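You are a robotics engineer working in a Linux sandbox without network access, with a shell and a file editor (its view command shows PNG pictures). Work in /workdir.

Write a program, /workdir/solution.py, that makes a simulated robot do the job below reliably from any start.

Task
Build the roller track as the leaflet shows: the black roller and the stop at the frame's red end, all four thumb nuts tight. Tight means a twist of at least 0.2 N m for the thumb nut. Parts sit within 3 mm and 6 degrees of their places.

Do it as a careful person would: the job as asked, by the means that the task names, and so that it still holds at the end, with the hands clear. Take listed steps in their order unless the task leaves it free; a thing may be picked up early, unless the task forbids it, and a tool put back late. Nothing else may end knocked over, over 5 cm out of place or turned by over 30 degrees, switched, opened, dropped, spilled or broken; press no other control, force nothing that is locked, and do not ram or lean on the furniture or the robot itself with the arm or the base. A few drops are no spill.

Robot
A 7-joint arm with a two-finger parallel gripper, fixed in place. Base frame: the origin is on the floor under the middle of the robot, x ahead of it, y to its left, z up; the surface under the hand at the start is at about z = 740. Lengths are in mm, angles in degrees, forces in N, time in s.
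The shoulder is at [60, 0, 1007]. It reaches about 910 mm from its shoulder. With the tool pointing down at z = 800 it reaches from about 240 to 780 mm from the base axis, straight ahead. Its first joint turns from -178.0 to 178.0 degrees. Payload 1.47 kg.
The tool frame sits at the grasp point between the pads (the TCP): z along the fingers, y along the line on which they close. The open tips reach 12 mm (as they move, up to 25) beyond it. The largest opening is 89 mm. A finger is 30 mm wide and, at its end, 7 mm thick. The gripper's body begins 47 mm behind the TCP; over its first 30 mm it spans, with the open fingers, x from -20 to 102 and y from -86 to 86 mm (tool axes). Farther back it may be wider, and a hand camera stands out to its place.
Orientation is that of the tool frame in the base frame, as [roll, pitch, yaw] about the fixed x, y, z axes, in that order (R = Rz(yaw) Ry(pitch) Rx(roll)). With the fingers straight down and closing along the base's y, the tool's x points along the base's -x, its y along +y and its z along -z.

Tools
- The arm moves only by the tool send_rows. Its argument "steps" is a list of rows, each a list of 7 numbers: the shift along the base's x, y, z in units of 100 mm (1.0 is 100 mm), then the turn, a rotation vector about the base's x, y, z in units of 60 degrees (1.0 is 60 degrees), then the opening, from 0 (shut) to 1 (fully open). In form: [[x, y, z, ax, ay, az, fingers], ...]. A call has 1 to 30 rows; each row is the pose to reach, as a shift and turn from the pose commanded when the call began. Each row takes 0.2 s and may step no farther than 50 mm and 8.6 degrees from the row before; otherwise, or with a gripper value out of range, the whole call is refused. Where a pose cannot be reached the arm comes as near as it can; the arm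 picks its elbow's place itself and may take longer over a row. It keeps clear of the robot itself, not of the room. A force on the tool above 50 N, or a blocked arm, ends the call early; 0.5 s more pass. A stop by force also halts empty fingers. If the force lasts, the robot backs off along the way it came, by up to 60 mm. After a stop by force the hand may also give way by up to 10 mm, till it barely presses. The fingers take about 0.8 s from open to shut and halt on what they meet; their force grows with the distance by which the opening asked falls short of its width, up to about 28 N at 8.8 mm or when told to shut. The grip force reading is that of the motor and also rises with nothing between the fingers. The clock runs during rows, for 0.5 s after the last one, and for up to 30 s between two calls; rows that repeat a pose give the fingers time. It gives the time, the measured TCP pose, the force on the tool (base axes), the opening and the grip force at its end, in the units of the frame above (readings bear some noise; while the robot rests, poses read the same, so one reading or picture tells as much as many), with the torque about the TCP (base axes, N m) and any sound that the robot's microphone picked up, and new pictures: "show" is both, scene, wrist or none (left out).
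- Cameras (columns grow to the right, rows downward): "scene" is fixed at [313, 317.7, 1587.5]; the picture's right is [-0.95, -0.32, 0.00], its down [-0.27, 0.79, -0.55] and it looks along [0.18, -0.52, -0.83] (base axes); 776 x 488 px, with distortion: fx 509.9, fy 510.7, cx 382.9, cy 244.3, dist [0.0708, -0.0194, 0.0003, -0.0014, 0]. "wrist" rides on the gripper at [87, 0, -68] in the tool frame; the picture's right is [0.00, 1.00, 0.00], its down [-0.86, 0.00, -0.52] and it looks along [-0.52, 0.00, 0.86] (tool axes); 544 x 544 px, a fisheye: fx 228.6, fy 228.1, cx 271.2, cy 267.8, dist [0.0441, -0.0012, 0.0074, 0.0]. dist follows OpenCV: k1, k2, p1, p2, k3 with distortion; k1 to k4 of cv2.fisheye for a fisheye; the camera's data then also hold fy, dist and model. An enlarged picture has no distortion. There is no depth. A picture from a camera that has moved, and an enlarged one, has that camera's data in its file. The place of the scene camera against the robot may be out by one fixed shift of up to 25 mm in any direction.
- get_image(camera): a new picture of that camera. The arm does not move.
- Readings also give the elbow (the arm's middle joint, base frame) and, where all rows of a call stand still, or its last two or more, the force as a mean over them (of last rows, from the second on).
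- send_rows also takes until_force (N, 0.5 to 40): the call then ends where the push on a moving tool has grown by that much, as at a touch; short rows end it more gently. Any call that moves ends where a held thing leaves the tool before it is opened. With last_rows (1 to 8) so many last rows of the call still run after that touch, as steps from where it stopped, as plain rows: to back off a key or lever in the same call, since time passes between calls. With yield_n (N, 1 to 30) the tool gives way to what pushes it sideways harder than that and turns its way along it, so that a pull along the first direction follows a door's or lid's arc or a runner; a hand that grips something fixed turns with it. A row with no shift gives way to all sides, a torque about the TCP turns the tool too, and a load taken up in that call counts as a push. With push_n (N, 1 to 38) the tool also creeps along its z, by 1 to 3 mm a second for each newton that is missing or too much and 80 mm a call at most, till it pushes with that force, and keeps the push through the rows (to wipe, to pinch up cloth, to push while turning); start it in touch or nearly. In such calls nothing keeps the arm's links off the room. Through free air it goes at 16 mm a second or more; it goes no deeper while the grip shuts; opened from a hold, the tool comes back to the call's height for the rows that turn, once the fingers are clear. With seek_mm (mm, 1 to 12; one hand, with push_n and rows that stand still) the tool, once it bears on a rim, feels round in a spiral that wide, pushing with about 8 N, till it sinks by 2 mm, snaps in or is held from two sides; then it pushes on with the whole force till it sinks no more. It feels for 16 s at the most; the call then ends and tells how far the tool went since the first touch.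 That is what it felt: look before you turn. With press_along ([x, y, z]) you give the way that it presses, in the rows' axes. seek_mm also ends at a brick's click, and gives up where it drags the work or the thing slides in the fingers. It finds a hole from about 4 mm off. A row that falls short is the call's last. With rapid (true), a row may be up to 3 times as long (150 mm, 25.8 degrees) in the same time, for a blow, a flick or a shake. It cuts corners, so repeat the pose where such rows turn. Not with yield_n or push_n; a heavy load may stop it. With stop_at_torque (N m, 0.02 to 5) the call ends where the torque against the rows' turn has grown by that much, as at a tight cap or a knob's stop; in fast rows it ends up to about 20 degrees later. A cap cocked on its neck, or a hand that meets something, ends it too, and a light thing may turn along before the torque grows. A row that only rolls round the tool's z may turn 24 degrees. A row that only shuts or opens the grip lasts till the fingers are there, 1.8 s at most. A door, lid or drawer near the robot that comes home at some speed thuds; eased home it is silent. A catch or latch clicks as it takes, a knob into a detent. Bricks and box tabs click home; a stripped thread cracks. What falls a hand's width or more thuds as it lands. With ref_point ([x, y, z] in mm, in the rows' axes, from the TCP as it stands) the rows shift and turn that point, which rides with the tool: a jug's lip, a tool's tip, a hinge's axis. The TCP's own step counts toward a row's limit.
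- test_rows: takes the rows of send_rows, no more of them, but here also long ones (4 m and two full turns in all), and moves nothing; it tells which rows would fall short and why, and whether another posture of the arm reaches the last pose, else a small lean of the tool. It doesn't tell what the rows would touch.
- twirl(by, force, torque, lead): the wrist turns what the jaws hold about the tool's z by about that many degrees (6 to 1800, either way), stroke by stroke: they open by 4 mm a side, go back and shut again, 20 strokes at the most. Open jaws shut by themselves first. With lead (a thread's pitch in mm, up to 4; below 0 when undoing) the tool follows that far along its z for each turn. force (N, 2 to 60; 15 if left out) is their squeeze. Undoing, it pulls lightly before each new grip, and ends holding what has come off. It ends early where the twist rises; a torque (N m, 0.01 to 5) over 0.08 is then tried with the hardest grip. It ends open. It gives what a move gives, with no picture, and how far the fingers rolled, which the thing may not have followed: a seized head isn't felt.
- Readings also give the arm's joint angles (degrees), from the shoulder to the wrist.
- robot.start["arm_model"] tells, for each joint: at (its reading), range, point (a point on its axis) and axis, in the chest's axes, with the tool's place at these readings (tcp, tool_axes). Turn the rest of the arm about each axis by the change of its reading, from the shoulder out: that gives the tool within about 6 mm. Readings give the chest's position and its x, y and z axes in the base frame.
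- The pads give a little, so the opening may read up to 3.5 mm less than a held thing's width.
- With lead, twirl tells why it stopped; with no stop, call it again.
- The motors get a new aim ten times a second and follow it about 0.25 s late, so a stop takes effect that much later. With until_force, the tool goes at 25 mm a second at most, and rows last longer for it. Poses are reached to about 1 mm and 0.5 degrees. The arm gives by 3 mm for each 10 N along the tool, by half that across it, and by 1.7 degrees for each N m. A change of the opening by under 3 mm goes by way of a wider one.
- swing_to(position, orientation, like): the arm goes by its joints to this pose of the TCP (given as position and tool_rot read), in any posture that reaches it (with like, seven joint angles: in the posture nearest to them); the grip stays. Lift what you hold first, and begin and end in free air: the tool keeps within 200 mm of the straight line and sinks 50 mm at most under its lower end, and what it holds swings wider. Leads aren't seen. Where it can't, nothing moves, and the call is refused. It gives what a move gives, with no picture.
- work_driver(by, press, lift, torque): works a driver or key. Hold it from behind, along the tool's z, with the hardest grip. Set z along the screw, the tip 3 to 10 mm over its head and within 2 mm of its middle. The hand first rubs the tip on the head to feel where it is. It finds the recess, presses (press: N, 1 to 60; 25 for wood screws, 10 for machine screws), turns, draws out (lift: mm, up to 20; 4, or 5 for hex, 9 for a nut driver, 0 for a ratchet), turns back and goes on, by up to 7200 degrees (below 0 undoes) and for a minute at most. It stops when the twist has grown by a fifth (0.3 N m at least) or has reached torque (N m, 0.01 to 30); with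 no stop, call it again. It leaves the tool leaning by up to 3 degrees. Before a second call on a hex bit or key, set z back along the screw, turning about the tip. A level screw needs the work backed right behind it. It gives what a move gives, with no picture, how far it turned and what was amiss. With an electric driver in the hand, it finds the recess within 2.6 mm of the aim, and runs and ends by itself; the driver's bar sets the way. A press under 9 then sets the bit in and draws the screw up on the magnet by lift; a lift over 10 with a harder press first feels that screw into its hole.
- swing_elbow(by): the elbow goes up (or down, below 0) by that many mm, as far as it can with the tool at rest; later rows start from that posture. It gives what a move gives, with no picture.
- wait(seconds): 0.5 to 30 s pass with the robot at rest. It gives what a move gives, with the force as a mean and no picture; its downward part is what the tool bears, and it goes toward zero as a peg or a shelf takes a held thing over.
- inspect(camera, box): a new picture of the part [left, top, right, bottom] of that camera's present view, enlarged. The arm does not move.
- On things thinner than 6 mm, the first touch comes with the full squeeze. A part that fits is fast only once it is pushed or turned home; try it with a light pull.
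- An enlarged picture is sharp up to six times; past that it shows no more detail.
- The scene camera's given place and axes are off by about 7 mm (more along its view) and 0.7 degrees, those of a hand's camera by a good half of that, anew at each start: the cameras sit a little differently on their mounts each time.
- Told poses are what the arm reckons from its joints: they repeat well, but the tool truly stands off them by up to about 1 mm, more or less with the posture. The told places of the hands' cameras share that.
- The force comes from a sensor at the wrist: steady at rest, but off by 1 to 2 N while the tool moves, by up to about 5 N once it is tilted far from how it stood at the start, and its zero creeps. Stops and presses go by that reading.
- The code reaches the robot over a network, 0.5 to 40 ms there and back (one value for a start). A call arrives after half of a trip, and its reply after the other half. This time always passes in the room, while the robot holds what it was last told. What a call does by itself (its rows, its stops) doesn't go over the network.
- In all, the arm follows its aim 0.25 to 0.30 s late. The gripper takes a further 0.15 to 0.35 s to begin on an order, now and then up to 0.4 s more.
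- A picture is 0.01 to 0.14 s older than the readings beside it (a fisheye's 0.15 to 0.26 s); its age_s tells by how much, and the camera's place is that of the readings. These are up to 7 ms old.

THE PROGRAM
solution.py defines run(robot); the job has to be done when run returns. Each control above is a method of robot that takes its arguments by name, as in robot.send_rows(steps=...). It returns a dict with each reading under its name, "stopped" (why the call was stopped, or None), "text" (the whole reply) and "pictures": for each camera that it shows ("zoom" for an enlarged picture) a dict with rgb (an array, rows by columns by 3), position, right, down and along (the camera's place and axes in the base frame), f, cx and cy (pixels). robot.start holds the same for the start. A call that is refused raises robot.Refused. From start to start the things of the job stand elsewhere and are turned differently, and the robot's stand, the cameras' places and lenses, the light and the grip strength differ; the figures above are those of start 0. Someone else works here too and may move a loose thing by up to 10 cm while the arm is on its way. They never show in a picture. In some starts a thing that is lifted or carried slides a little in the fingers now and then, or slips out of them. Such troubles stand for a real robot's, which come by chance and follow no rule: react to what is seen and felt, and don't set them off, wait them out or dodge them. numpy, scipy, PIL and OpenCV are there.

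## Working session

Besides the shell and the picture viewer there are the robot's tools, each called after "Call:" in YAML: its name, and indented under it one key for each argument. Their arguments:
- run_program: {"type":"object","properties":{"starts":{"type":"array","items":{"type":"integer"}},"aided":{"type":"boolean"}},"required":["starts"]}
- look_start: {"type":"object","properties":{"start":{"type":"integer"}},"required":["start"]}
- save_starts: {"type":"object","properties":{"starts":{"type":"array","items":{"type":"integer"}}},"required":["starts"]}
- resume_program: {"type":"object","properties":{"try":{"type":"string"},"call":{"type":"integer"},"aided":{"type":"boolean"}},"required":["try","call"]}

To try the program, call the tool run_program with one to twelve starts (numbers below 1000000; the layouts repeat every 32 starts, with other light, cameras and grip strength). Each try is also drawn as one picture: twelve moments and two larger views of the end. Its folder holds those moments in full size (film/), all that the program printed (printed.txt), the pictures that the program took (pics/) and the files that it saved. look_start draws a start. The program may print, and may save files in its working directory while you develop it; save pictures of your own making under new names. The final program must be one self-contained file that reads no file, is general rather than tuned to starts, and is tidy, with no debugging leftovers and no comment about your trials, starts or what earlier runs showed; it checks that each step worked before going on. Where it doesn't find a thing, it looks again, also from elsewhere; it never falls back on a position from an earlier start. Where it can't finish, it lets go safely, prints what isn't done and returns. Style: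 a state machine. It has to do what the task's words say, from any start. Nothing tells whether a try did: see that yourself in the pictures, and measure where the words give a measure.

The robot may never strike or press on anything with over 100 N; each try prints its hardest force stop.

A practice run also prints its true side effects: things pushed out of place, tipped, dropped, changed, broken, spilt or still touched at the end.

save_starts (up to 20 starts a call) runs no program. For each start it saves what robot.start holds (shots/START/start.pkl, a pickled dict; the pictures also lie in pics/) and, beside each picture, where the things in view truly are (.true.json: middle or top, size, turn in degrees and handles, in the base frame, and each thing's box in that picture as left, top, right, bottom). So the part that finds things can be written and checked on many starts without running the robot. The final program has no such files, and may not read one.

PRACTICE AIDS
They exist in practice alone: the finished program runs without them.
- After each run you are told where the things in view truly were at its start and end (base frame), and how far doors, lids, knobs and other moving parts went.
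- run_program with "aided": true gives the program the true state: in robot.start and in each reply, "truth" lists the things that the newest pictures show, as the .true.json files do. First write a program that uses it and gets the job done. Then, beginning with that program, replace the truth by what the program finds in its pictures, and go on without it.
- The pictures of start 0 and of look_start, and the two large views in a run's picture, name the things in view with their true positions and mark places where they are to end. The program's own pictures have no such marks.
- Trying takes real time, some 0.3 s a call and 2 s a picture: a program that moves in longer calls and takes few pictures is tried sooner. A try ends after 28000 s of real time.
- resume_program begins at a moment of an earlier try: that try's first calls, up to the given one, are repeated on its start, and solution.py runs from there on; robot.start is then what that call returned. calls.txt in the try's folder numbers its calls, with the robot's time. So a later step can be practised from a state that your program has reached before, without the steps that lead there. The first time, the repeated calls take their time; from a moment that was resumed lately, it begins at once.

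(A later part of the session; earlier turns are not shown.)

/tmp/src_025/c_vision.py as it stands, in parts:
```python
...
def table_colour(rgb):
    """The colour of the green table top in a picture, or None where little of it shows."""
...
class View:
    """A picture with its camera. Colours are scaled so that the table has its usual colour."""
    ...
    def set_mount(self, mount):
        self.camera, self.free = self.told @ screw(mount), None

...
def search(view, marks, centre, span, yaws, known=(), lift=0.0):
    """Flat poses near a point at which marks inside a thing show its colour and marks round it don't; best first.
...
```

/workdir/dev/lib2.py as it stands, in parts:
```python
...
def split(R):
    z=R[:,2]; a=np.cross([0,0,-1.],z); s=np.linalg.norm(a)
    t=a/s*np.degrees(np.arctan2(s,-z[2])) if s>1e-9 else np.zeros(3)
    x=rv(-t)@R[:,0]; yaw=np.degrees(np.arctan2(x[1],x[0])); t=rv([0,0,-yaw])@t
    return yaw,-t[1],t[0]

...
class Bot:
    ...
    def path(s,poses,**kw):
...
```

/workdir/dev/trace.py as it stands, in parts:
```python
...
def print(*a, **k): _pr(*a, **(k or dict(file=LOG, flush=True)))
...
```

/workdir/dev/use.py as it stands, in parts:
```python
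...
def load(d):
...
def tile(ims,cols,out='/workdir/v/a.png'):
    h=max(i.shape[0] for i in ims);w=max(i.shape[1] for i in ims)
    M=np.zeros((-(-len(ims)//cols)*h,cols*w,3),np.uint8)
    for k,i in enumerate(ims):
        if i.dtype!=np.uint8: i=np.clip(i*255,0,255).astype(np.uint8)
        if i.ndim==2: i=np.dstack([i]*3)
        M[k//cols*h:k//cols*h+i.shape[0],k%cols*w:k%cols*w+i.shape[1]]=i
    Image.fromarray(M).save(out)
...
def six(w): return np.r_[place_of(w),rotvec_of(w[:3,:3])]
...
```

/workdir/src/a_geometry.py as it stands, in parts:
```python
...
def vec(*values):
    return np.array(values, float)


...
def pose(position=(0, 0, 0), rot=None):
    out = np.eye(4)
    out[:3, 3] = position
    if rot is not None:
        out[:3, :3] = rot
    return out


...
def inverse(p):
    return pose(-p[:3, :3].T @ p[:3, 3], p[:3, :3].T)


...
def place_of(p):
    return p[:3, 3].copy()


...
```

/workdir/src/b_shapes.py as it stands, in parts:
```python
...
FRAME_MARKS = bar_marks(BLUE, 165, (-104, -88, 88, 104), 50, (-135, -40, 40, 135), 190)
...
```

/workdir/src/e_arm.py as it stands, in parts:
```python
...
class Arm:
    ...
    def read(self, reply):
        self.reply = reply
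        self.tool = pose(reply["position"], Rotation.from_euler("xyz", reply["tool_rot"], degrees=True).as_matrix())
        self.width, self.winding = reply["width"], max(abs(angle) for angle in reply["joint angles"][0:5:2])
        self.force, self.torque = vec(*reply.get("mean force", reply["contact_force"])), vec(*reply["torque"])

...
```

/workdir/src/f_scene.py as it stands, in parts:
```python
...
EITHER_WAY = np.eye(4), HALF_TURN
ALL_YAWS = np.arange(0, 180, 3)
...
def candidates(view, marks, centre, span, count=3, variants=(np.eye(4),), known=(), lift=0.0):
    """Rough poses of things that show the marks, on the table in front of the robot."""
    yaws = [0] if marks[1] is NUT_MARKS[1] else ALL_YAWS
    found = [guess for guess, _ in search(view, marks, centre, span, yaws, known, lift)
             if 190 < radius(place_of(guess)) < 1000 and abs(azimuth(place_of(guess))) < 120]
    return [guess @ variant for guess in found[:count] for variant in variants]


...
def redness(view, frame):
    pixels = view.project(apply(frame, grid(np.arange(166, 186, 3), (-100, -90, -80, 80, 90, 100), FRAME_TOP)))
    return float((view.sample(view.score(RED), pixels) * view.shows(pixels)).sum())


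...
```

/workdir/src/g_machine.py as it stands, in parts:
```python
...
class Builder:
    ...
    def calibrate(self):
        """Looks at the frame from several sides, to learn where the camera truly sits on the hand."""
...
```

Call:
run_program:
  starts: [1000,1001,1002,1003,1004,1005,1006,1007,1008,1009,1010,1011]

```text
start 1000: the program ran to its end; ended at 799 s after 462 calls; force stops 0; side effects: none; picture: runs/027_start1000/film.png
truly, at the start (base frame, mm): track frame middle [493.0, -280.0, 773.0], turned -87.0 degrees; steel roller middle [393.0, 58.0, 763.0], turned -4.0 degrees; steel roller middle [446.0, 54.0, 763.0], turned -4.0 degrees; steel roller middle [552.0, 47.0, 763.0], turned -4.0 degrees; steel roller middle [605.0, 43.0, 763.0], turned -4.0 degrees; steel roller middle [658.0, 39.0, 763.0], turned -4.0 degrees; steel roller middle [711.0, 35.0, 763.0], turned -4.0 degrees; brake roller middle [499.0, 51.0, 763.0], turned -4.0 degrees; end stop middle [526.0, -673.0, 774.0], turned -98.0 degrees; guide rail middle [455.0, -501.0, 750.0], turned 2.0 degrees; guide rail middle [440.0, -574.0, 750.0], turned -3.0 degrees; thumb nut middle [276.0, -148.0, 755.0], turned -26.0 degrees; thumb nut middle [311.0, -232.0, 755.0], turned -168.0 degrees; thumb nut middle [273.0, -383.0, 755.0], turned 162.0 degrees; thumb nut middle [334.0, -350.0, 755.0], turned -157.0 degrees; roller rack middle [551.0, 47.0, 755.0], turned -4.0 degrees
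truly, at the end (base frame, mm): track frame middle [493.0, -280.0, 773.0], turned -87.0 degrees; steel roller middle [487.0, -167.0, 781.0], turned -87.0 degrees; steel roller middle [490.0, -211.0, 781.0], turned -86.0 degrees; steel roller middle [484.0, -124.0, 781.0], turned -87.0 degrees; steel roller middle [492.0, -255.0, 781.0], turned -87.0 degrees; steel roller middle [494.0, -299.0, 781.0], turned -87.0 degrees; steel roller middle [498.0, -343.0, 781.0], turned -87.0 degrees; brake roller middle [500.0, -388.0, 781.0], turned -87.0 degrees; end stop middle [502.0, -431.0, 797.0], turned -87.0 degrees; guide rail middle [585.0, -273.0, 800.0], turned -87.0 degrees; guide rail middle [401.0, -284.0, 800.0], turned 93.0 degrees; thumb nut middle [595.0, -381.0, 809.0], turned -63.0 degrees; thumb nut middle [582.0, -162.0, 809.0], turned -170.0 degrees; thumb nut middle [404.0, -393.0, 809.0], turned 150.0 degrees; thumb nut middle [391.0, -173.0, 809.0], turned -151.0 degrees; roller rack middle [551.0, 47.0, 755.0], turned -4.0 degrees

start 1001: the program ran to its end; ended at 821 s after 467 calls; force stops 0; side effects: none; picture: runs/027_start1001/film.png
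truly, at the start (base frame, mm): track frame middle [573.0, 263.0, 773.0], turned -46.0 degrees; steel roller middle [244.0, 391.0, 763.0], turned 50.0 degrees; steel roller middle [278.0, 432.0, 763.0], turned 50.0 degrees; steel roller middle [346.0, 514.0, 763.0], turned 50.0 degrees; steel roller middle [380.0, 555.0, 763.0], turned 50.0 degrees; steel roller middle [413.0, 596.0, 763.0], turned 50.0 degrees; steel roller middle [447.0, 637.0, 763.0], turned 50.0 degrees; brake roller middle [312.0, 473.0, 763.0], turned 50.0 degrees; end stop middle [892.0, 1.0, 774.0], turned -53.0 degrees; guide rail middle [710.0, 49.0, 750.0], turned 43.0 degrees; guide rail middle [772.0, 13.0, 750.0], turned 45.0 degrees; thumb nut middle [321.0, 223.0, 755.0], turned -5.0 degrees; thumb nut middle [558.0, 59.0, 755.0], turned 150.0 degrees; thumb nut middle [444.0, 93.0, 755.0], turned 159.0 degrees; thumb nut middle [529.0, 1.0, 755.0], turned -34.0 degrees
truly, at the end (base frame, mm): track frame middle [572.0, 263.0, 773.0], turned -46.0 degrees; steel roller middle [494.0, 345.0, 781.0], turned -46.0 degrees; steel roller middle [464.0, 377.0, 781.0], turned -46.0 degrees; steel roller middle [525.0, 313.0, 781.0], turned -46.0 degrees; steel roller middle [555.0, 282.0, 781.0], turned -46.0 degrees; steel roller middle [586.0, 250.0, 781.0], turned -46.0 degrees; steel roller middle [616.0, 218.0, 781.0], turned -46.0 degrees; brake roller middle [647.0, 186.0, 781.0], turned -46.0 degrees; end stop middle [678.0, 154.0, 797.0], turned -46.0 degrees; guide rail middle [637.0, 328.0, 800.0], turned -46.0 degrees; guide rail middle [504.0, 201.0, 800.0], turned 134.0 degrees; thumb nut middle [563.0, 411.0, 809.0], turned -32.0 degrees; thumb nut middle [425.0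, 278.0, 809.0], turned -104.0 degrees; thumb nut middle [716.0, 252.0, 809.0], turned 125.0 degrees; thumb nut middle [577.0, 119.0, 809.0], turned -55.0 degrees; roller rack middle [345.0, 513.0, 755.0], turned 50.0 degrees
Setback at thumb nut on the far rail at the red end: the fingers didn't close on the part.

start 1002: the program ran to its end; ended at 922 s after 573 calls; force stops 0; side effects: none; picture: runs/027_start1002/film.png
truly, at the start (base frame, mm): track frame middle [429.0, -363.0, 773.0], turned 94.0 degrees; steel roller middle [267.0, -61.0, 763.0], turned -2.0 degrees; steel roller middle [320.0, -63.0, 763.0], turned -2.0 degrees; steel roller middle [426.0, -67.0, 763.0], turned -2.0 degrees; steel roller middle [479.0, -68.0, 763.0], turned -2.0 degrees; steel roller middle [532.0, -70.0, 763.0], turned -2.0 degrees; steel roller middle [585.0, -72.0, 763.0], turned -2.0 degrees; brake roller middle [373.0, -65.0, 763.0], turned -2.0 degrees; end stop middle [386.0, -782.0, 774.0], turned -65.0 degrees; guide rail middle [426.0, -621.0, 750.0], turned -3.0 degrees; guide rail middle [405.0, -686.0, 750.0], turned 0.0 degrees; thumb nut middle [270.0, -333.0, 755.0], turned -81.0 degrees; thumb nut middle [270.0, -238.0, 755.0], turned -29.0 degrees; thumb nut middle [250.0, -400.0, 755.0], turned -161.0 degrees; thumb nut middle [234.0, -482.0, 755.0], turned -32.0 degrees; roller rack middle [425.0, -66.0, 755.0], turned -2.0 degrees
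truly, at the end (base frame, mm): track frame middle [429.0, -363.0, 773.0], turned 94.0 degrees; steel roller middle [440.0, -520.0, 781.0], turned -86.0 degrees; steel roller middle [436.0, -477.0, 781.0], turned -86.0 degrees; steel roller middle [435.0, -432.0, 781.0], turned -86.0 degrees; steel roller middle [432.0, -388.0, 781.0], turned -86.0 degrees; steel roller middle [428.0, -344.0, 781.0], turned -86.0 degrees; steel roller middle [425.0, -301.0, 781.0], turned -86.0 degrees; brake roller middle [422.0, -256.0, 781.0], turned -86.0 degrees; end stop middle [420.0, -213.0, 797.0], turned -86.0 degrees; guide rail middle [521.0, -361.0, 800.0], turned -86.0 degrees; guide rail middle [337.0, -373.0, 800.0], turned 94.0 degrees; thumb nut middle [532.0, -470.0, 809.0], turned -109.0 degrees; thumb nut middle [517.0, -250.0, 809.0], turned -64.0 degrees; thumb nut middle [326.0, -263.0, 809.0], turned -162.0 degrees; thumb nut middle [340.0, -482.0, 809.0], turned -46.0 degrees; stop holder middle [392.0, -798.0, 753.0], turned -65.0 degrees
Setback at stop in slot 8: the part doesn't sit in its place.

start 1003: the program ran to its end; ended at 861 s after 514 calls; force stops 0; side effects: none; picture: runs/027_start1003/film.png
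truly, at the start (base frame, mm): track frame middle [342.0, 546.0, 773.0], turned -1.0 degrees; steel roller middle [25.0, 314.0, 763.0], turned 84.0 degrees; steel roller middle [30.0, 366.0, 763.0], turned 84.0 degrees; steel roller middle [41.0, 472.0, 763.0], turned 84.0 degrees; steel roller middle [47.0, 525.0, 763.0], turned 84.0 degrees; steel roller middle [53.0, 577.0, 763.0], turned 84.0 degrees; steel roller middle [58.0, 630.0, 763.0], turned 84.0 degrees; brake roller middle [36.0, 419.0, 763.0], turned 84.0 degrees; end stop middle [694.0, 500.0, 774.0], turned 0.0 degrees; guide rail middle [754.0, 449.0, 750.0], turned 91.0 degrees; guide rail middle [615.0, 464.0, 750.0], turned 88.0 degrees; thumb nut middle [178.0, 310.0, 755.0], turned -19.0 degrees; thumb nut middle [341.0, 350.0, 755.0], turned -70.0 degrees; thumb nut middle [216.0, 379.0, 755.0], turned -108.0 degrees; thumb nut middle [390.0, 278.0, 755.0], turned -45.0 degrees
truly, at the end (base frame, mm): track frame middle [342.0, 546.0, 773.0], turned -1.0 degrees; steel roller middle [184.0, 549.0, 781.0], turned -1.0 degrees; steel roller middle [228.0, 549.0, 781.0], turned -1.0 degrees; steel roller middle [272.0, 548.0, 781.0], turned -1.0 degrees; steel roller middle [317.0, 548.0, 781.0], turned -1.0 degrees; steel roller middle [360.0, 546.0, 781.0], turned -1.0 degrees; steel roller middle [405.0, 546.0, 781.0], turned -1.0 degrees; brake roller middle [449.0, 544.0, 781.0], turned -1.0 degrees; end stop middle [492.0, 545.0, 797.0], turned -1.0 degrees; guide rail middle [338.0, 454.0, 800.0], turned 179.0 degrees; guide rail middle [341.0, 639.0, 800.0], turned -1.0 degrees; thumb nut middle [450.0, 640.0, 809.0], turned -59.0 degrees; thumb nut middle [227.0, 452.0, 809.0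], turned -80.0 degrees; thumb nut middle [230.0, 644.0, 809.0], turned -132.0 degrees; thumb nut middle [447.0, 448.0, 809.0], turned -71.0 degrees; roller rack middle [41.0, 471.0, 755.0], turned 84.0 degrees
Setback at near rail: the rail doesn't go over its studs.

start 1004: the program ran to its end; ended at 972 s after 520 calls; force stops 0; side effects: none; picture: runs/027_start1004/film.png
truly, at the start (base frame, mm): track frame middle [499.0, -185.0, 773.0], turned -89.0 degrees; steel roller middle [324.0, 191.0, 763.0], turned -6.0 degrees; steel roller middle [377.0, 185.0, 763.0], turned -6.0 degrees; steel roller middle [482.0, 173.0, 763.0], turned -6.0 degrees; steel roller middle [535.0, 168.0, 763.0], turned -6.0 degrees; steel roller middle [587.0, 162.0, 763.0], turned -6.0 degrees; steel roller middle [640.0, 156.0, 763.0], turned -6.0 degrees; brake roller middle [429.0, 179.0, 763.0], turned -6.0 degrees; end stop middle [637.0, -563.0, 774.0], turned -85.0 degrees; guide rail middle [458.0, -421.0, 750.0], turned -2.0 degrees; guide rail middle [452.0, -492.0, 750.0], turned 0.0 degrees; thumb nut middle [307.0, -64.0, 755.0], turned -60.0 degrees; thumb nut middle [306.0, -121.0, 755.0], turned 68.0 degrees; thumb nut middle [343.0, -225.0, 755.0], turned 123.0 degrees; thumb nut middle [258.0, -346.0, 755.0], turned 98.0 degrees; roller rack middle [481.0, 173.0, 755.0], turned -6.0 degrees
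truly, at the end (base frame, mm): track frame middle [499.0, -185.0, 773.0], turned -89.0 degrees; steel roller middle [497.0, -28.0, 781.0], turned -89.0 degrees; steel roller middle [497.0, -72.0, 781.0], turned -89.0 degrees; steel roller middle [498.0, -116.0, 781.0], turned -89.0 degrees; steel roller middle [499.0, -161.0, 781.0], turned -89.0 degrees; steel roller middle [499.0, -204.0, 781.0], turned -89.0 degrees; steel roller middle [500.0, -249.0, 781.0], turned 91.0 degrees; brake roller middle [501.0, -292.0, 781.0], turned -89.0 degrees; end stop middle [501.0, -337.0, 797.0], turned -89.0 degrees; guide rail middle [407.0, -184.0, 800.0], turned 91.0 degrees; guide rail middle [591.0, -182.0, 800.0], turned -89.0 degrees; thumb nut middle [593.0, -71.0, 809.0], turned 64.0 degrees; thumb nut middle [404.0, -294.0, 809.0], turned 92.0 degrees; thumb nut middle [401.0, -74.0, 809.0], turned 115.0 degrees; roller rack middle [482.0, 173.0, 755.0], turned -6.0 degrees; roller track leaflet middle [787.0, -81.0, 873.0], turned -88.0 degrees
Setback at steel roller in slot 1: no part is in sight that the hand can take.
Setback at steel roller in slot 6: stopped in row 3: the held thing left the tool; the commanded pose is now the measured one.
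Setback at far rail: the fingers met something on the way to the part.

start 1005: the program ran to its end; ended at 817 s after 473 calls; force stops 0; side effects: none; picture: runs/027_start1005/film.png
truly, at the start (base frame, mm): track frame middle [332.0, 508.0, 773.0], turned 2.0 degrees; steel roller middle [16.0, 271.0, 763.0], turned 91.0 degrees; steel roller middle [15.0, 324.0, 763.0], turned 91.0 degrees; steel roller middle [13.0, 430.0, 763.0], turned 91.0 degrees; steel roller middle [12.0, 483.0, 763.0], turned 91.0 degrees; steel roller middle [11.0, 536.0, 763.0], turned 91.0 degrees; steel roller middle [10.0, 589.0, 763.0], turned 91.0 degrees; brake roller middle [14.0, 377.0, 763.0], turned 91.0 degrees; end stop middle [724.0, 498.0, 774.0], turned 14.0 degrees; guide rail middle [568.0, 477.0, 750.0], turned 94.0 degrees; guide rail middle [636.0, 456.0, 750.0], turned 90.0 degrees; thumb nut middle [147.0, 315.0, 755.0], turned -40.0 degrees; thumb nut middle [290.0, 346.0, 755.0], turned 106.0 degrees; thumb nut middle [425.0, 349.0, 755.0], turned -38.0 degrees; thumb nut middle [381.0, 291.0, 755.0], turned 122.0 degrees; stop holder middle [724.0, 498.0, 753.0], turned 14.0 degrees
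truly, at the end (base frame, mm): track frame middle [332.0, 508.0, 773.0], turned 2.0 degrees; steel roller middle [175.0, 503.0, 781.0], turned 2.0 degrees; steel roller middle [219.0, 504.0, 781.0], turned 2.0 degrees; steel roller middle [263.0, 506.0, 781.0], turned 2.0 degrees; steel roller middle [307.0, 508.0, 781.0], turned 2.0 degrees; steel roller middle [351.0, 510.0, 781.0], turned 2.0 degrees; steel roller middle [395.0, 511.0, 781.0], turned 2.0 degrees; brake roller middle [439.0, 512.0, 781.0], turned 2.0 degrees; end stop middle [483.0, 515.0, 797.0], turned 2.0 degrees; guide rail middle [326.0, 600.0, 800.0], turned 2.0 degrees; guide rail middle [333.0, 416.0, 800.0], turned -178.0 degrees; thumb nut middle [435.0, 608.0, 809.0], turned -81.0 degrees; thumb nut middle [215.0, 600.0, 809.0], turned 96.0 degrees; thumb nut middle [223.0, 408.0, 809.0], turned 46.0 degrees; thumb nut middle [443.0, 416.0, 809.0], turned 97.0 degrees; roller rack middle [13.0, 429.0, 755.0], turned 91.0 degrees

start 1006: the program ran to its end; ended at 825 s after 458 calls; force stops 0; side effects: none; picture: runs/027_start1006/film.png
truly, at the start (base frame, mm): track frame middle [473.0, -267.0, 773.0], turned -93.0 degrees; steel roller middle [322.0, 59.0, 763.0], turned -4.0 degrees; steel roller middle [375.0, 56.0, 763.0], turned -4.0 degrees; steel roller middle [481.0, 49.0, 763.0], turned -4.0 degrees; steel roller middle [534.0, 45.0, 763.0], turned -4.0 degrees; steel roller middle [587.0, 41.0, 763.0], turned -4.0 degrees; steel roller middle [640.0, 38.0, 763.0], turned -4.0 degrees; brake roller middle [428.0, 52.0, 763.0], turned -4.0 degrees; end stop middle [546.0, -689.0, 774.0], turned -105.0 degrees; guide rail middle [470.0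, -513.0, 750.0], turned -1.0 degrees; guide rail middle [433.0, -589.0, 750.0], turned 1.0 degrees; thumb nut middle [306.0, -153.0, 755.0], turned 100.0 degrees; thumb nut middle [312.0, -254.0, 755.0], turned 169.0 degrees; thumb nut middle [260.0, -263.0, 755.0], turned -90.0 degrees; thumb nut middle [295.0, -439.0, 755.0], turned 39.0 degrees
truly, at the end (base frame, mm): track frame middle [474.0, -266.0, 773.0], turned -93.0 degrees; steel roller middle [481.0, -109.0, 781.0], turned -93.0 degrees; steel roller middle [479.0, -153.0, 781.0], turned -93.0 degrees; steel roller middle [477.0, -197.0, 781.0], turned -93.0 degrees; steel roller middle [475.0, -241.0, 781.0], turned -93.0 degrees; steel roller middle [473.0, -285.0, 781.0], turned -93.0 degrees; steel roller middle [471.0, -329.0, 781.0], turned -93.0 degrees; brake roller middle [469.0, -374.0, 781.0], turned -93.0 degrees; end stop middle [467.0, -417.0, 797.0], turned -92.0 degrees; guide rail middle [566.0, -268.0, 800.0], turned -93.0 degrees; guide rail middle [382.0, -260.0, 800.0], turned 87.0 degrees; thumb nut middle [564.0, -378.0, 809.0], turned 70.0 degrees; thumb nut middle [373.0, -369.0, 809.0], turned 137.0 degrees; thumb nut middle [575.0, -158.0, 809.0], turned -86.0 degrees; thumb nut middle [383.0, -149.0, 809.0], turned 53.0 degrees; roller rack middle [480.0, 49.0, 755.0], turned -4.0 degrees

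start 1007: the program ran to its end; ended at 902 s after 486 calls; force stops 0; side effects: none; picture: runs/027_start1007/film.png
truly, at the start (base frame, mm): track frame middle [572.0, 255.0, 773.0], turned -43.0 degrees; steel roller middle [184.0, 316.0, 763.0], turned 42.0 degrees; steel roller middle [223.0, 351.0, 763.0], turned 42.0 degrees; steel roller middle [302.0, 422.0, 763.0], turned 42.0 degrees; steel roller middle [341.0, 457.0, 763.0], turned 42.0 degrees; steel roller middle [381.0, 492.0, 763.0], turned 42.0 degrees; steel roller middle [420.0, 528.0, 763.0], turned 42.0 degrees; brake roller middle [263.0, 386.0, 763.0], turned 42.0 degrees; end stop middle [753.0, -128.0, 774.0], turned -54.0 degrees; guide rail middle [741.0, 71.0, 750.0], turned 45.0 degrees; guide rail middle [736.0, -22.0, 750.0], turned 45.0 degrees; thumb nut middle [347.0, 133.0, 755.0], turned 173.0 degrees; thumb nut middle [403.0, 173.0, 755.0], turned -97.0 degrees; thumb nut middle [433.0, 54.0, 755.0], turned 146.0 degrees; thumb nut middle [582.0, 26.0, 755.0], turned -16.0 degrees; roller rack middle [301.0, 421.0, 755.0], turned 42.0 degrees
truly, at the end (base frame, mm): track frame middle [572.0, 255.0, 773.0], turned -43.0 degrees; steel roller middle [489.0, 333.0, 781.0], turned -43.0 degrees; steel roller middle [522.0, 303.0, 781.0], turned -43.0 degrees; steel roller middle [458.0, 364.0, 781.0], turned -43.0 degrees; steel roller middle [554.0, 273.0, 781.0], turned -43.0 degrees; steel roller middle [585.0, 243.0, 781.0], turned -43.0 degrees; steel roller middle [618.0, 213.0, 781.0], turned -43.0 degrees; brake roller middle [650.0, 182.0, 781.0], turned -43.0 degrees; end stop middle [683.0, 152.0, 797.0], turned -43.0 degrees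; guide rail middle [507.0, 191.0, 800.0], turned 137.0 degrees; guide rail middle [633.0, 325.0, 800.0], turned -43.0 degrees; thumb nut middle [715.0, 252.0, 809.0], turned 134.0 degrees; thumb nut middle [584.0, 112.0, 809.0], turned -138.0 degrees; thumb nut middle [555.0, 403.0, 809.0], turned 136.0 degrees; thumb nut middle [424.0, 263.0, 809.0], turned -19.0 degrees; roller rack middle [301.0, 421.0, 755.0], turned 42.0 degrees
Setback at steel roller in slot 5: stopped in row 3: the held thing left the tool; the commanded pose is now the measured one.

start 1008: the program ran to its end; ended at 804 s after 466 calls; force stops 0; side effects: none; picture: runs/027_start1008/film.png
truly, at the start (base frame, mm): track frame middle [528.0, -210.0, 773.0], turned -97.0 degrees; steel roller middle [328.0, 88.0, 763.0], turned 12.0 degrees; steel roller middle [380.0, 99.0, 763.0], turned 12.0 degrees; steel roller middle [483.0, 122.0, 763.0], turned 12.0 degrees; steel roller middle [535.0, 134.0, 763.0], turned 12.0 degrees; steel roller middle [587.0, 145.0, 763.0], turned 12.0 degrees; steel roller middle [638.0, 156.0, 763.0], turned 12.0 degrees; brake roller middle [431.0, 111.0, 763.0], turned 12.0 degrees; end stop middle [480.0, -612.0, 774.0], turned -78.0 degrees; guide rail middle [483.0, -446.0, 750.0], turned 3.0 degrees; guide rail middle [477.0, -526.0, 750.0], turned 1.0 degrees; thumb nut middle [329.0, -72.0, 755.0], turned -38.0 degrees; thumb nut middle [318.0, -136.0, 755.0], turned 80.0 degrees; thumb nut middle [364.0, -249.0, 755.0], turned -98.0 degrees; thumb nut middle [320.0, -367.0, 755.0], turned 65.0 degrees; roller rack middle [482.0, 122.0, 755.0], turned 12.0 degrees
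truly, at the end (base frame, mm): track frame middle [528.0, -210.0, 773.0], turned -97.0 degrees; steel roller middle [549.0, -54.0, 781.0], turned -97.0 degrees; steel roller middle [543.0, -97.0, 781.0], turned -97.0 degrees; steel roller middle [538.0, -141.0, 781.0], turned -97.0 degrees; steel roller middle [532.0, -185.0, 781.0], turned -97.0 degrees; steel roller middle [527.0, -228.0, 781.0], turned -97.0 degrees; steel roller middle [521.0, -272.0, 781.0], turned -97.0 degrees; brake roller middle [514.0, -316.0, 781.0], turned -97.0 degrees; end stop middle [509.0, -360.0, 797.0], turned -97.0 degrees; guide rail middle [620.0, -220.0, 800.0], turned -98.0 degrees; guide rail middle [438.0, -196.0, 800.0], turned 82.0 degrees; thumb nut middle [609.0, -328.0, 809.0], turned -89.0 degrees; thumb nut middle [638.0, -110.0, 809.0], turned 70.0 degrees; thumb nut middle [419.0, -303.0, 809.0], turned -125.0 degrees; thumb nut middle [447.0, -85.0, 809.0], turned 82.0 degrees; roller rack middle [482.0, 122.0, 755.0], turned 12.0 degrees

start 1009: the program ran to its end; ended at 816 s after 485 calls; force stops 0; side effects: none; picture: runs/027_start1009/film.png
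truly, at the start (base frame, mm): track frame middle [592.0, 279.0, 773.0], turned -42.0 degrees; steel roller middle [192.0, 376.0, 763.0], turned 42.0 degrees; steel roller middle [231.0, 411.0, 763.0], turned 42.0 degrees; steel roller middle [311.0, 481.0, 763.0], turned 42.0 degrees; steel roller middle [350.0, 516.0, 763.0], turned 42.0 degrees; steel roller middle [390.0, 551.0, 763.0], turned 42.0 degrees; steel roller middle [430.0, 586.0, 763.0], turned 42.0 degrees; brake roller middle [271.0, 446.0, 763.0], turned 42.0 degrees; end stop middle [873.0, 5.0, 774.0], turned -71.0 degrees; guide rail middle [705.0, 56.0, 750.0], turned 44.0 degrees; guide rail middle [780.0, 42.0, 750.0], turned 45.0 degrees; thumb nut middle [290.0, 234.0, 755.0], turned -49.0 degrees; thumb nut middle [358.0, 277.0, 755.0], turned 26.0 degrees; thumb nut middle [462.0, 178.0, 755.0], turned 144.0 degrees; thumb nut middle [514.0, 130.0, 755.0], turned -108.0 degrees
truly, at the end (base frame, mm): track frame middle [591.0, 279.0, 773.0], turned -42.0 degrees; steel roller middle [507.0, 354.0, 781.0], turned -42.0 degrees; steel roller middle [475.0, 384.0, 781.0], turned -42.0 degrees; steel roller middle [540.0, 325.0, 781.0], turned -42.0 degrees; steel roller middle [573.0, 296.0, 781.0], turned -42.0 degrees; steel roller middle [606.0, 267.0, 781.0], turned -42.0 degrees; steel roller middle [639.0, 238.0, 781.0], turned -42.0 degrees; brake roller middle [672.0, 207.0, 781.0], turned -42.0 degrees; end stop middle [705.0, 179.0, 797.0], turned -42.0 degrees; guide rail middle [651.0, 349.0, 800.0], turned -42.0 degrees; guide rail middle [528.0, 212.0, 800.0], turned 138.0 degrees; thumb nut middle [735.0, 279.0, 809.0], turned -109.0 degrees; thumb nut middle [571.0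, 425.0, 809.0], turned -17.0 degrees; thumb nut middle [608.0, 136.0, 809.0], turned 105.0 degrees; thumb nut middle [443.0, 282.0, 809.0], turned -139.0 degrees; roller rack middle [310.0, 480.0, 755.0], turned 42.0 degrees

start 1010: the program ran to its end; ended at 803 s after 453 calls; force stops 0; side effects: none; picture: runs/027_start1010/film.png
truly, at the start (base frame, mm): track frame middle [578.0, 28.0, 773.0], turned -84.0 degrees; steel roller middle [342.0, 393.0, 763.0], turned -8.0 degrees; steel roller middle [394.0, 386.0, 763.0], turned -8.0 degrees; steel roller middle [499.0, 371.0, 763.0], turned -8.0 degrees; steel roller middle [551.0, 363.0, 763.0], turned -8.0 degrees; steel roller middle [604.0, 356.0, 763.0], turned -8.0 degrees; steel roller middle [656.0, 348.0, 763.0], turned -8.0 degrees; brake roller middle [446.0, 378.0, 763.0], turned -8.0 degrees; end stop middle [668.0, -336.0, 774.0], turned -73.0 degrees; guide rail middle [640.0, -441.0, 750.0], turned 7.0 degrees; guide rail middle [494.0, -244.0, 750.0], turned -4.0 degrees; thumb nut middle [404.0, 135.0, 755.0], turned -73.0 degrees; thumb nut middle [389.0, 51.0, 755.0], turned -47.0 degrees; thumb nut middle [337.0, 25.0, 755.0], turned -172.0 degrees; thumb nut middle [384.0, -118.0, 755.0], turned -27.0 degrees; stop holder middle [668.0, -336.0, 753.0], turned -73.0 degrees
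truly, at the end (base frame, mm): track frame middle [577.0, 28.0, 773.0], turned -84.0 degrees; steel roller middle [561.0, 185.0, 781.0], turned -84.0 degrees; steel roller middle [565.0, 141.0, 781.0], turned -84.0 degrees; steel roller middle [570.0, 97.0, 781.0], turned -84.0 degrees; steel roller middle [575.0, 53.0, 781.0], turned -84.0 degrees; steel roller middle [580.0, 10.0, 781.0], turned -84.0 degrees; steel roller middle [585.0, -34.0, 781.0], turned -84.0 degrees; brake roller middle [589.0, -78.0, 781.0], turned -84.0 degrees; end stop middle [594.0, -122.0, 797.0], turned -84.0 degrees; guide rail middle [486.0, 21.0, 800.0], turned 96.0 degrees; guide rail middle [668.0, 40.0, 800.0], turned -84.0 degrees; thumb nut middle [469.0, 130.0, 809.0], turned -103.0 degrees; thumb nut middle [660.0, 151.0, 809.0], turned -63.0 degrees; thumb nut middle [684.0, -68.0, 809.0], turned 147.0 degrees; thumb nut middle [493.0, -89.0, 809.0], turned -43.0 degrees; roller rack middle [498.0, 371.0, 755.0], turned -8.0 degrees

start 1011: the program ran to its end; ended at 886 s after 531 calls; force stops 0; side effects: none; picture: runs/027_start1011/film.png
truly, at the start (base frame, mm): track frame middle [647.0, 155.0, 773.0], turned -46.0 degrees; steel roller middle [258.0, 216.0, 763.0], turned 43.0 degrees; steel roller middle [296.0, 252.0, 763.0], turned 43.0 degrees; steel roller middle [374.0, 325.0, 763.0], turned 43.0 degrees; steel roller middle [413.0, 361.0, 763.0], turned 43.0 degrees; steel roller middle [452.0, 397.0, 763.0], turned 43.0 degrees; steel roller middle [490.0, 433.0, 763.0], turned 43.0 degrees; brake roller middle [335.0, 289.0, 763.0], turned 43.0 degrees; end stop middle [897.0, -123.0, 774.0], turned -35.0 degrees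; guide rail middle [752.0, -65.0, 750.0], turned 45.0 degrees; guide rail middle [807.0, -93.0, 750.0], turned 45.0 degrees; thumb nut middle [483.0, -34.0, 755.0], turned 123.0 degrees; thumb nut middle [426.0, 118.0, 755.0], turned -80.0 degrees; thumb nut middle [503.0, 46.0, 755.0], turned -127.0 degrees; thumb nut middle [536.0, -63.0, 755.0], turned 160.0 degrees; roller rack middle [373.0, 324.0, 755.0], turned 43.0 degrees
truly, at the end (base frame, mm): track frame middle [647.0, 155.0, 773.0], turned -46.0 degrees; steel roller middle [753.0, 47.0, 781.0], turned -46.0 degrees; steel roller middle [722.0, 78.0, 781.0], turned -46.0 degrees; steel roller middle [691.0, 109.0, 781.0], turned -46.0 degrees; steel roller middle [660.0, 141.0, 781.0], turned -46.0 degrees; steel roller middle [630.0, 173.0, 781.0], turned -46.0 degrees; steel roller middle [600.0, 205.0, 781.0], turned -46.0 degrees; brake roller middle [568.0, 236.0, 781.0], turned -46.0 degrees; end stop middle [539.0, 268.0, 797.0], turned -46.0 degrees; guide rail middle [712.0, 221.0, 800.0], turned -46.0 degrees; guide rail middle [579.0, 93.0, 800.0], turned 134.0 degrees; thumb nut middle [790.0, 145.0, 809.0], turned 114.0 degrees; thumb nut middle [499.0, 170.0, 809.0], turned -146.0 degrees; thumb nut middle [652.0, 11.0, 809.0], turned 139.0 degrees; stop holder middle [906.0, -130.0, 753.0], turned -35.0 degrees; roller track leaflet middle [764.0, 395.0, 873.0], turned -48.0 degrees
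Setback at the start: the views of the frame don't agree.
```

```bash
cp -r /workdir/src /tmp/src_027; cp /workdir/solution.py /tmp/solution_027.py
```

```text
(no output)
```

View /workdir/runs/027_start1011/film.png

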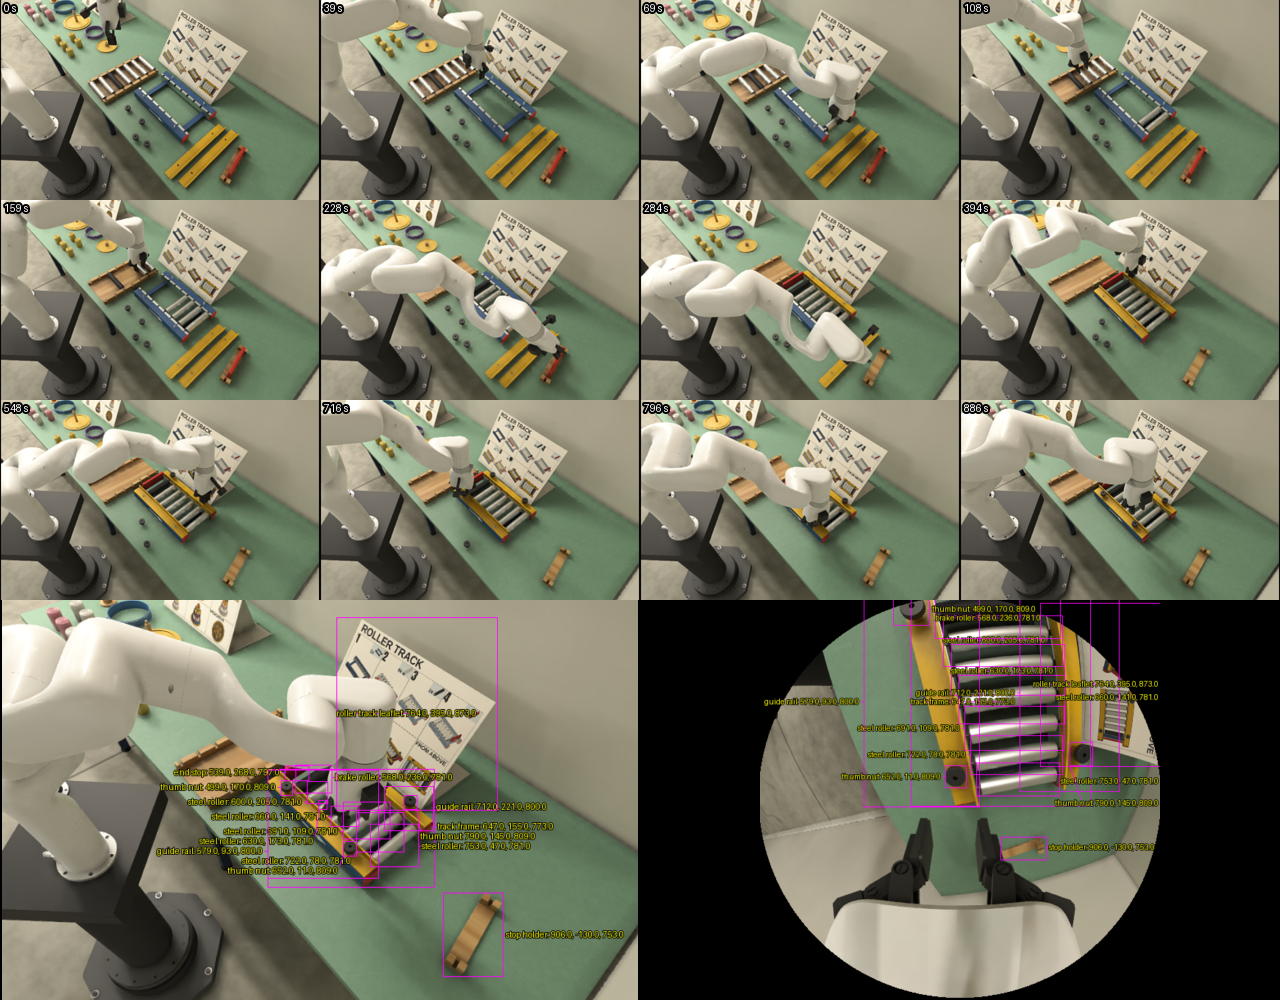

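```bash
cd /workdir; ls runs/027_start1011 runs/027_start1011/film; ls runs/027_start1011/pics | head -40; head -40 runs/027_start1011/calls.txt | cut -c1-200
```

```text
runs/027_start1011:
calls.txt
film
film.png
pics
printed.txt
solution.py

runs/027_start1011/film:
00_0s.png
01_39s.png
02_69s.png
03_108s.png
04_159s.png
05_228s.png
06_284s.png
07_394s.png
08_548s.png
09_716s.png
10_796s.png
11_886s.png
000_scene.json
000_scene.png
000_wrist.json
000_wrist.png
005_wrist.json
005_wrist.png
007_wrist.json
007_wrist.png
010_wrist.json
010_wrist.png
012_wrist.json
012_wrist.png
015_wrist.json
015_wrist.png
017_wrist.json
017_wrist.png
024_wrist.json
024_wrist.png
027_wrist.json
027_wrist.png
029_wrist.json
029_wrist.png
032_wrist.json
032_wrist.png
034_wrist.json
034_wrist.png
037_wrist.json
037_wrist.png
039_wrist.json
039_wrist.png
042_wrist.json
042_wrist.png
050_wrist.json
050_wrist.png
057_wrist.json
057_wrist.png
059_wrist.json
059_wrist.png
062_wrist.json
062_wrist.png
1 0.8 s send_rows
2 4.3 s swing_to
3 5.3 s send_rows
4 5.3 s get_image
5 8.0 s send_rows
6 8.0 s get_image
7 11.6 s send_rows
8 11.6 s get_image
9 15.2 s send_rows
10 15.2 s get_image
11 17.8 s send_rows
12 17.8 s get_image
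13 21.4 s send_rows
14 21.4 s get_image
15 22.8 s send_rows
16 24.3 s send_rows
17 25.9 s send_rows
18 28.2 s swing_to
19 29.2 s send_rows
20 29.2 s get_image
21 31.9 s send_rows
22 31.9 s get_image
23 35.4 s send_rows
24 35.5 s get_image
25 39.0 s send_rows
26 39.1 s get_image
27 41.6 s send_rows
28 41.7 s get_image
29 45.2 s send_rows
30 45.3 s get_image
31 48.9 s send_rows
32 48.9 s get_image
33 58.2 s send_rows
34 58.2 s get_image
35 59.9 s send_rows
36 62.1 s send_rows
37 63.4 s send_rows
38 64.6 s send_rows
39 68.8 s send_rows
40 68.8 s get_image
```

```bash
cd /workdir; cat > /tmp/t6.py <<'EOF'
exec(open('/workdir/dev/use.py').read())
def raw(d,n):
    """Views of an untraced run; the tool pose follows from the camera's."""
    fs=[f for f in sorted(glob.glob(f'/workdir/runs/{d}/pics/*_wrist.png'),key=lambda f:int(os.path.basename(f).split('_')[0]))]
    p0=json.load(open(fs[0][:-3]+'json')); V=[]; tc=vec(105,145,115)
    cam=lambda p: pose(p['position'],Rotation.from_matrix(np.column_stack([p['right'],p['down'],p['along']])).as_matrix())
    rel=pose((87,0,-68),Rotation.from_matrix(np.column_stack([(0,1,0),(-.857,0,-.515),(-.515,0,.857)])).as_matrix())
    for f in fs[1:n+1]:
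        p=json.load(open(f[:-3]+'json')); p['rgb']=np.array(Image.open(f).convert('RGB'))
        c=table_colour(p['rgb']); tc=tc if c is None else c
        v=View(p,tc,np.zeros(6),cam(p)@inverse(rel),89); v.file=f; V.append(v)
    return V
if __name__=='__main__' and len(sys.argv)>1:
    V=raw('027_start1011',13)
    tile([v.picture['rgb'] for v in V[:12]],4)
    for a in (0,6):
        f=search(V[a],FRAME_MARKS,vec(600,150,740),450,ALL_YAWS); print([(six(w),s) for w,s in f[:2]])
        fr=f[0][0]; views=V[a+1:a+6]
        g=candidates(views[0],FRAME_MARKS,place_of(fr),130,1,EITHER_WAY)
        for w in g: print(six(w),[round(redness(v,w),1) for v in views])
        for w in g:
            m,fo=calibrate(views,w); print(m,six(fo.where),fo.share,fo.support,[round(redness(v,fo.where),1) for v in views])
            for v in views: v.set_mount(np.zeros(6))
EOF
python3 /tmp/t6.py 1
```

```text
[(array([636., 166., 740.,   0.,   0., 132.]), 0.8810307383537292), (array([660., 142., 740.,   0.,   0., 132.]), 0.7122651934623718)]
[620. 178. 740.   0.   0. 135.] [0.0, 0.0, 0.0, 0.0, 0.0]
[620. 178. 740.   0.   0. -45.] [0.0, 0.0, 0.5, 0.0, 0.0]
[ 3.52 -2.12 -9.78 -0.19  0.5  -0.01] [644.47 157.86 740.     0.     0.   133.92] 0.8135867367569753 1781.5 [0.0, 0.0, 0.0, 0.0, 0.0]
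[ 3.55 -2.11 -9.8  -0.19  0.5  -0.01] [644.45 157.89 740.     0.     0.   -46.08] 0.8913131313131313 2071.5 [5.9, 0.4, 0.4, 7.6, 7.6]
[(array([636., 166., 740.,   0.,   0., 132.]), 0.875395655632019), (array([660., 142., 740.,   0.,   0., 132.]), 0.7081190943717957)]
[620. 178. 740.   0.   0. 135.] [0.0, 0.0, 0.0, 0.0, 0.0]
[620. 178. 740.   0.   0. -45.] [0.0, 0.0, 0.6, 0.0, 0.0]
[ 3.75 -2.06 -9.56 -0.22  0.47  0.01] [644.27 157.71 740.     0.     0.   133.89] 0.814874696847211 1787.0 [0.0, 0.0, 0.0, 0.0, 0.0]
[ 3.71 -2.1  -9.61 -0.22  0.47  0.02] [644.26 157.77 740.     0.     0.   -46.11] 0.8903225806451613 2072.0 [6.6, 0.5, 0.6, 7.6, 7.7]
```

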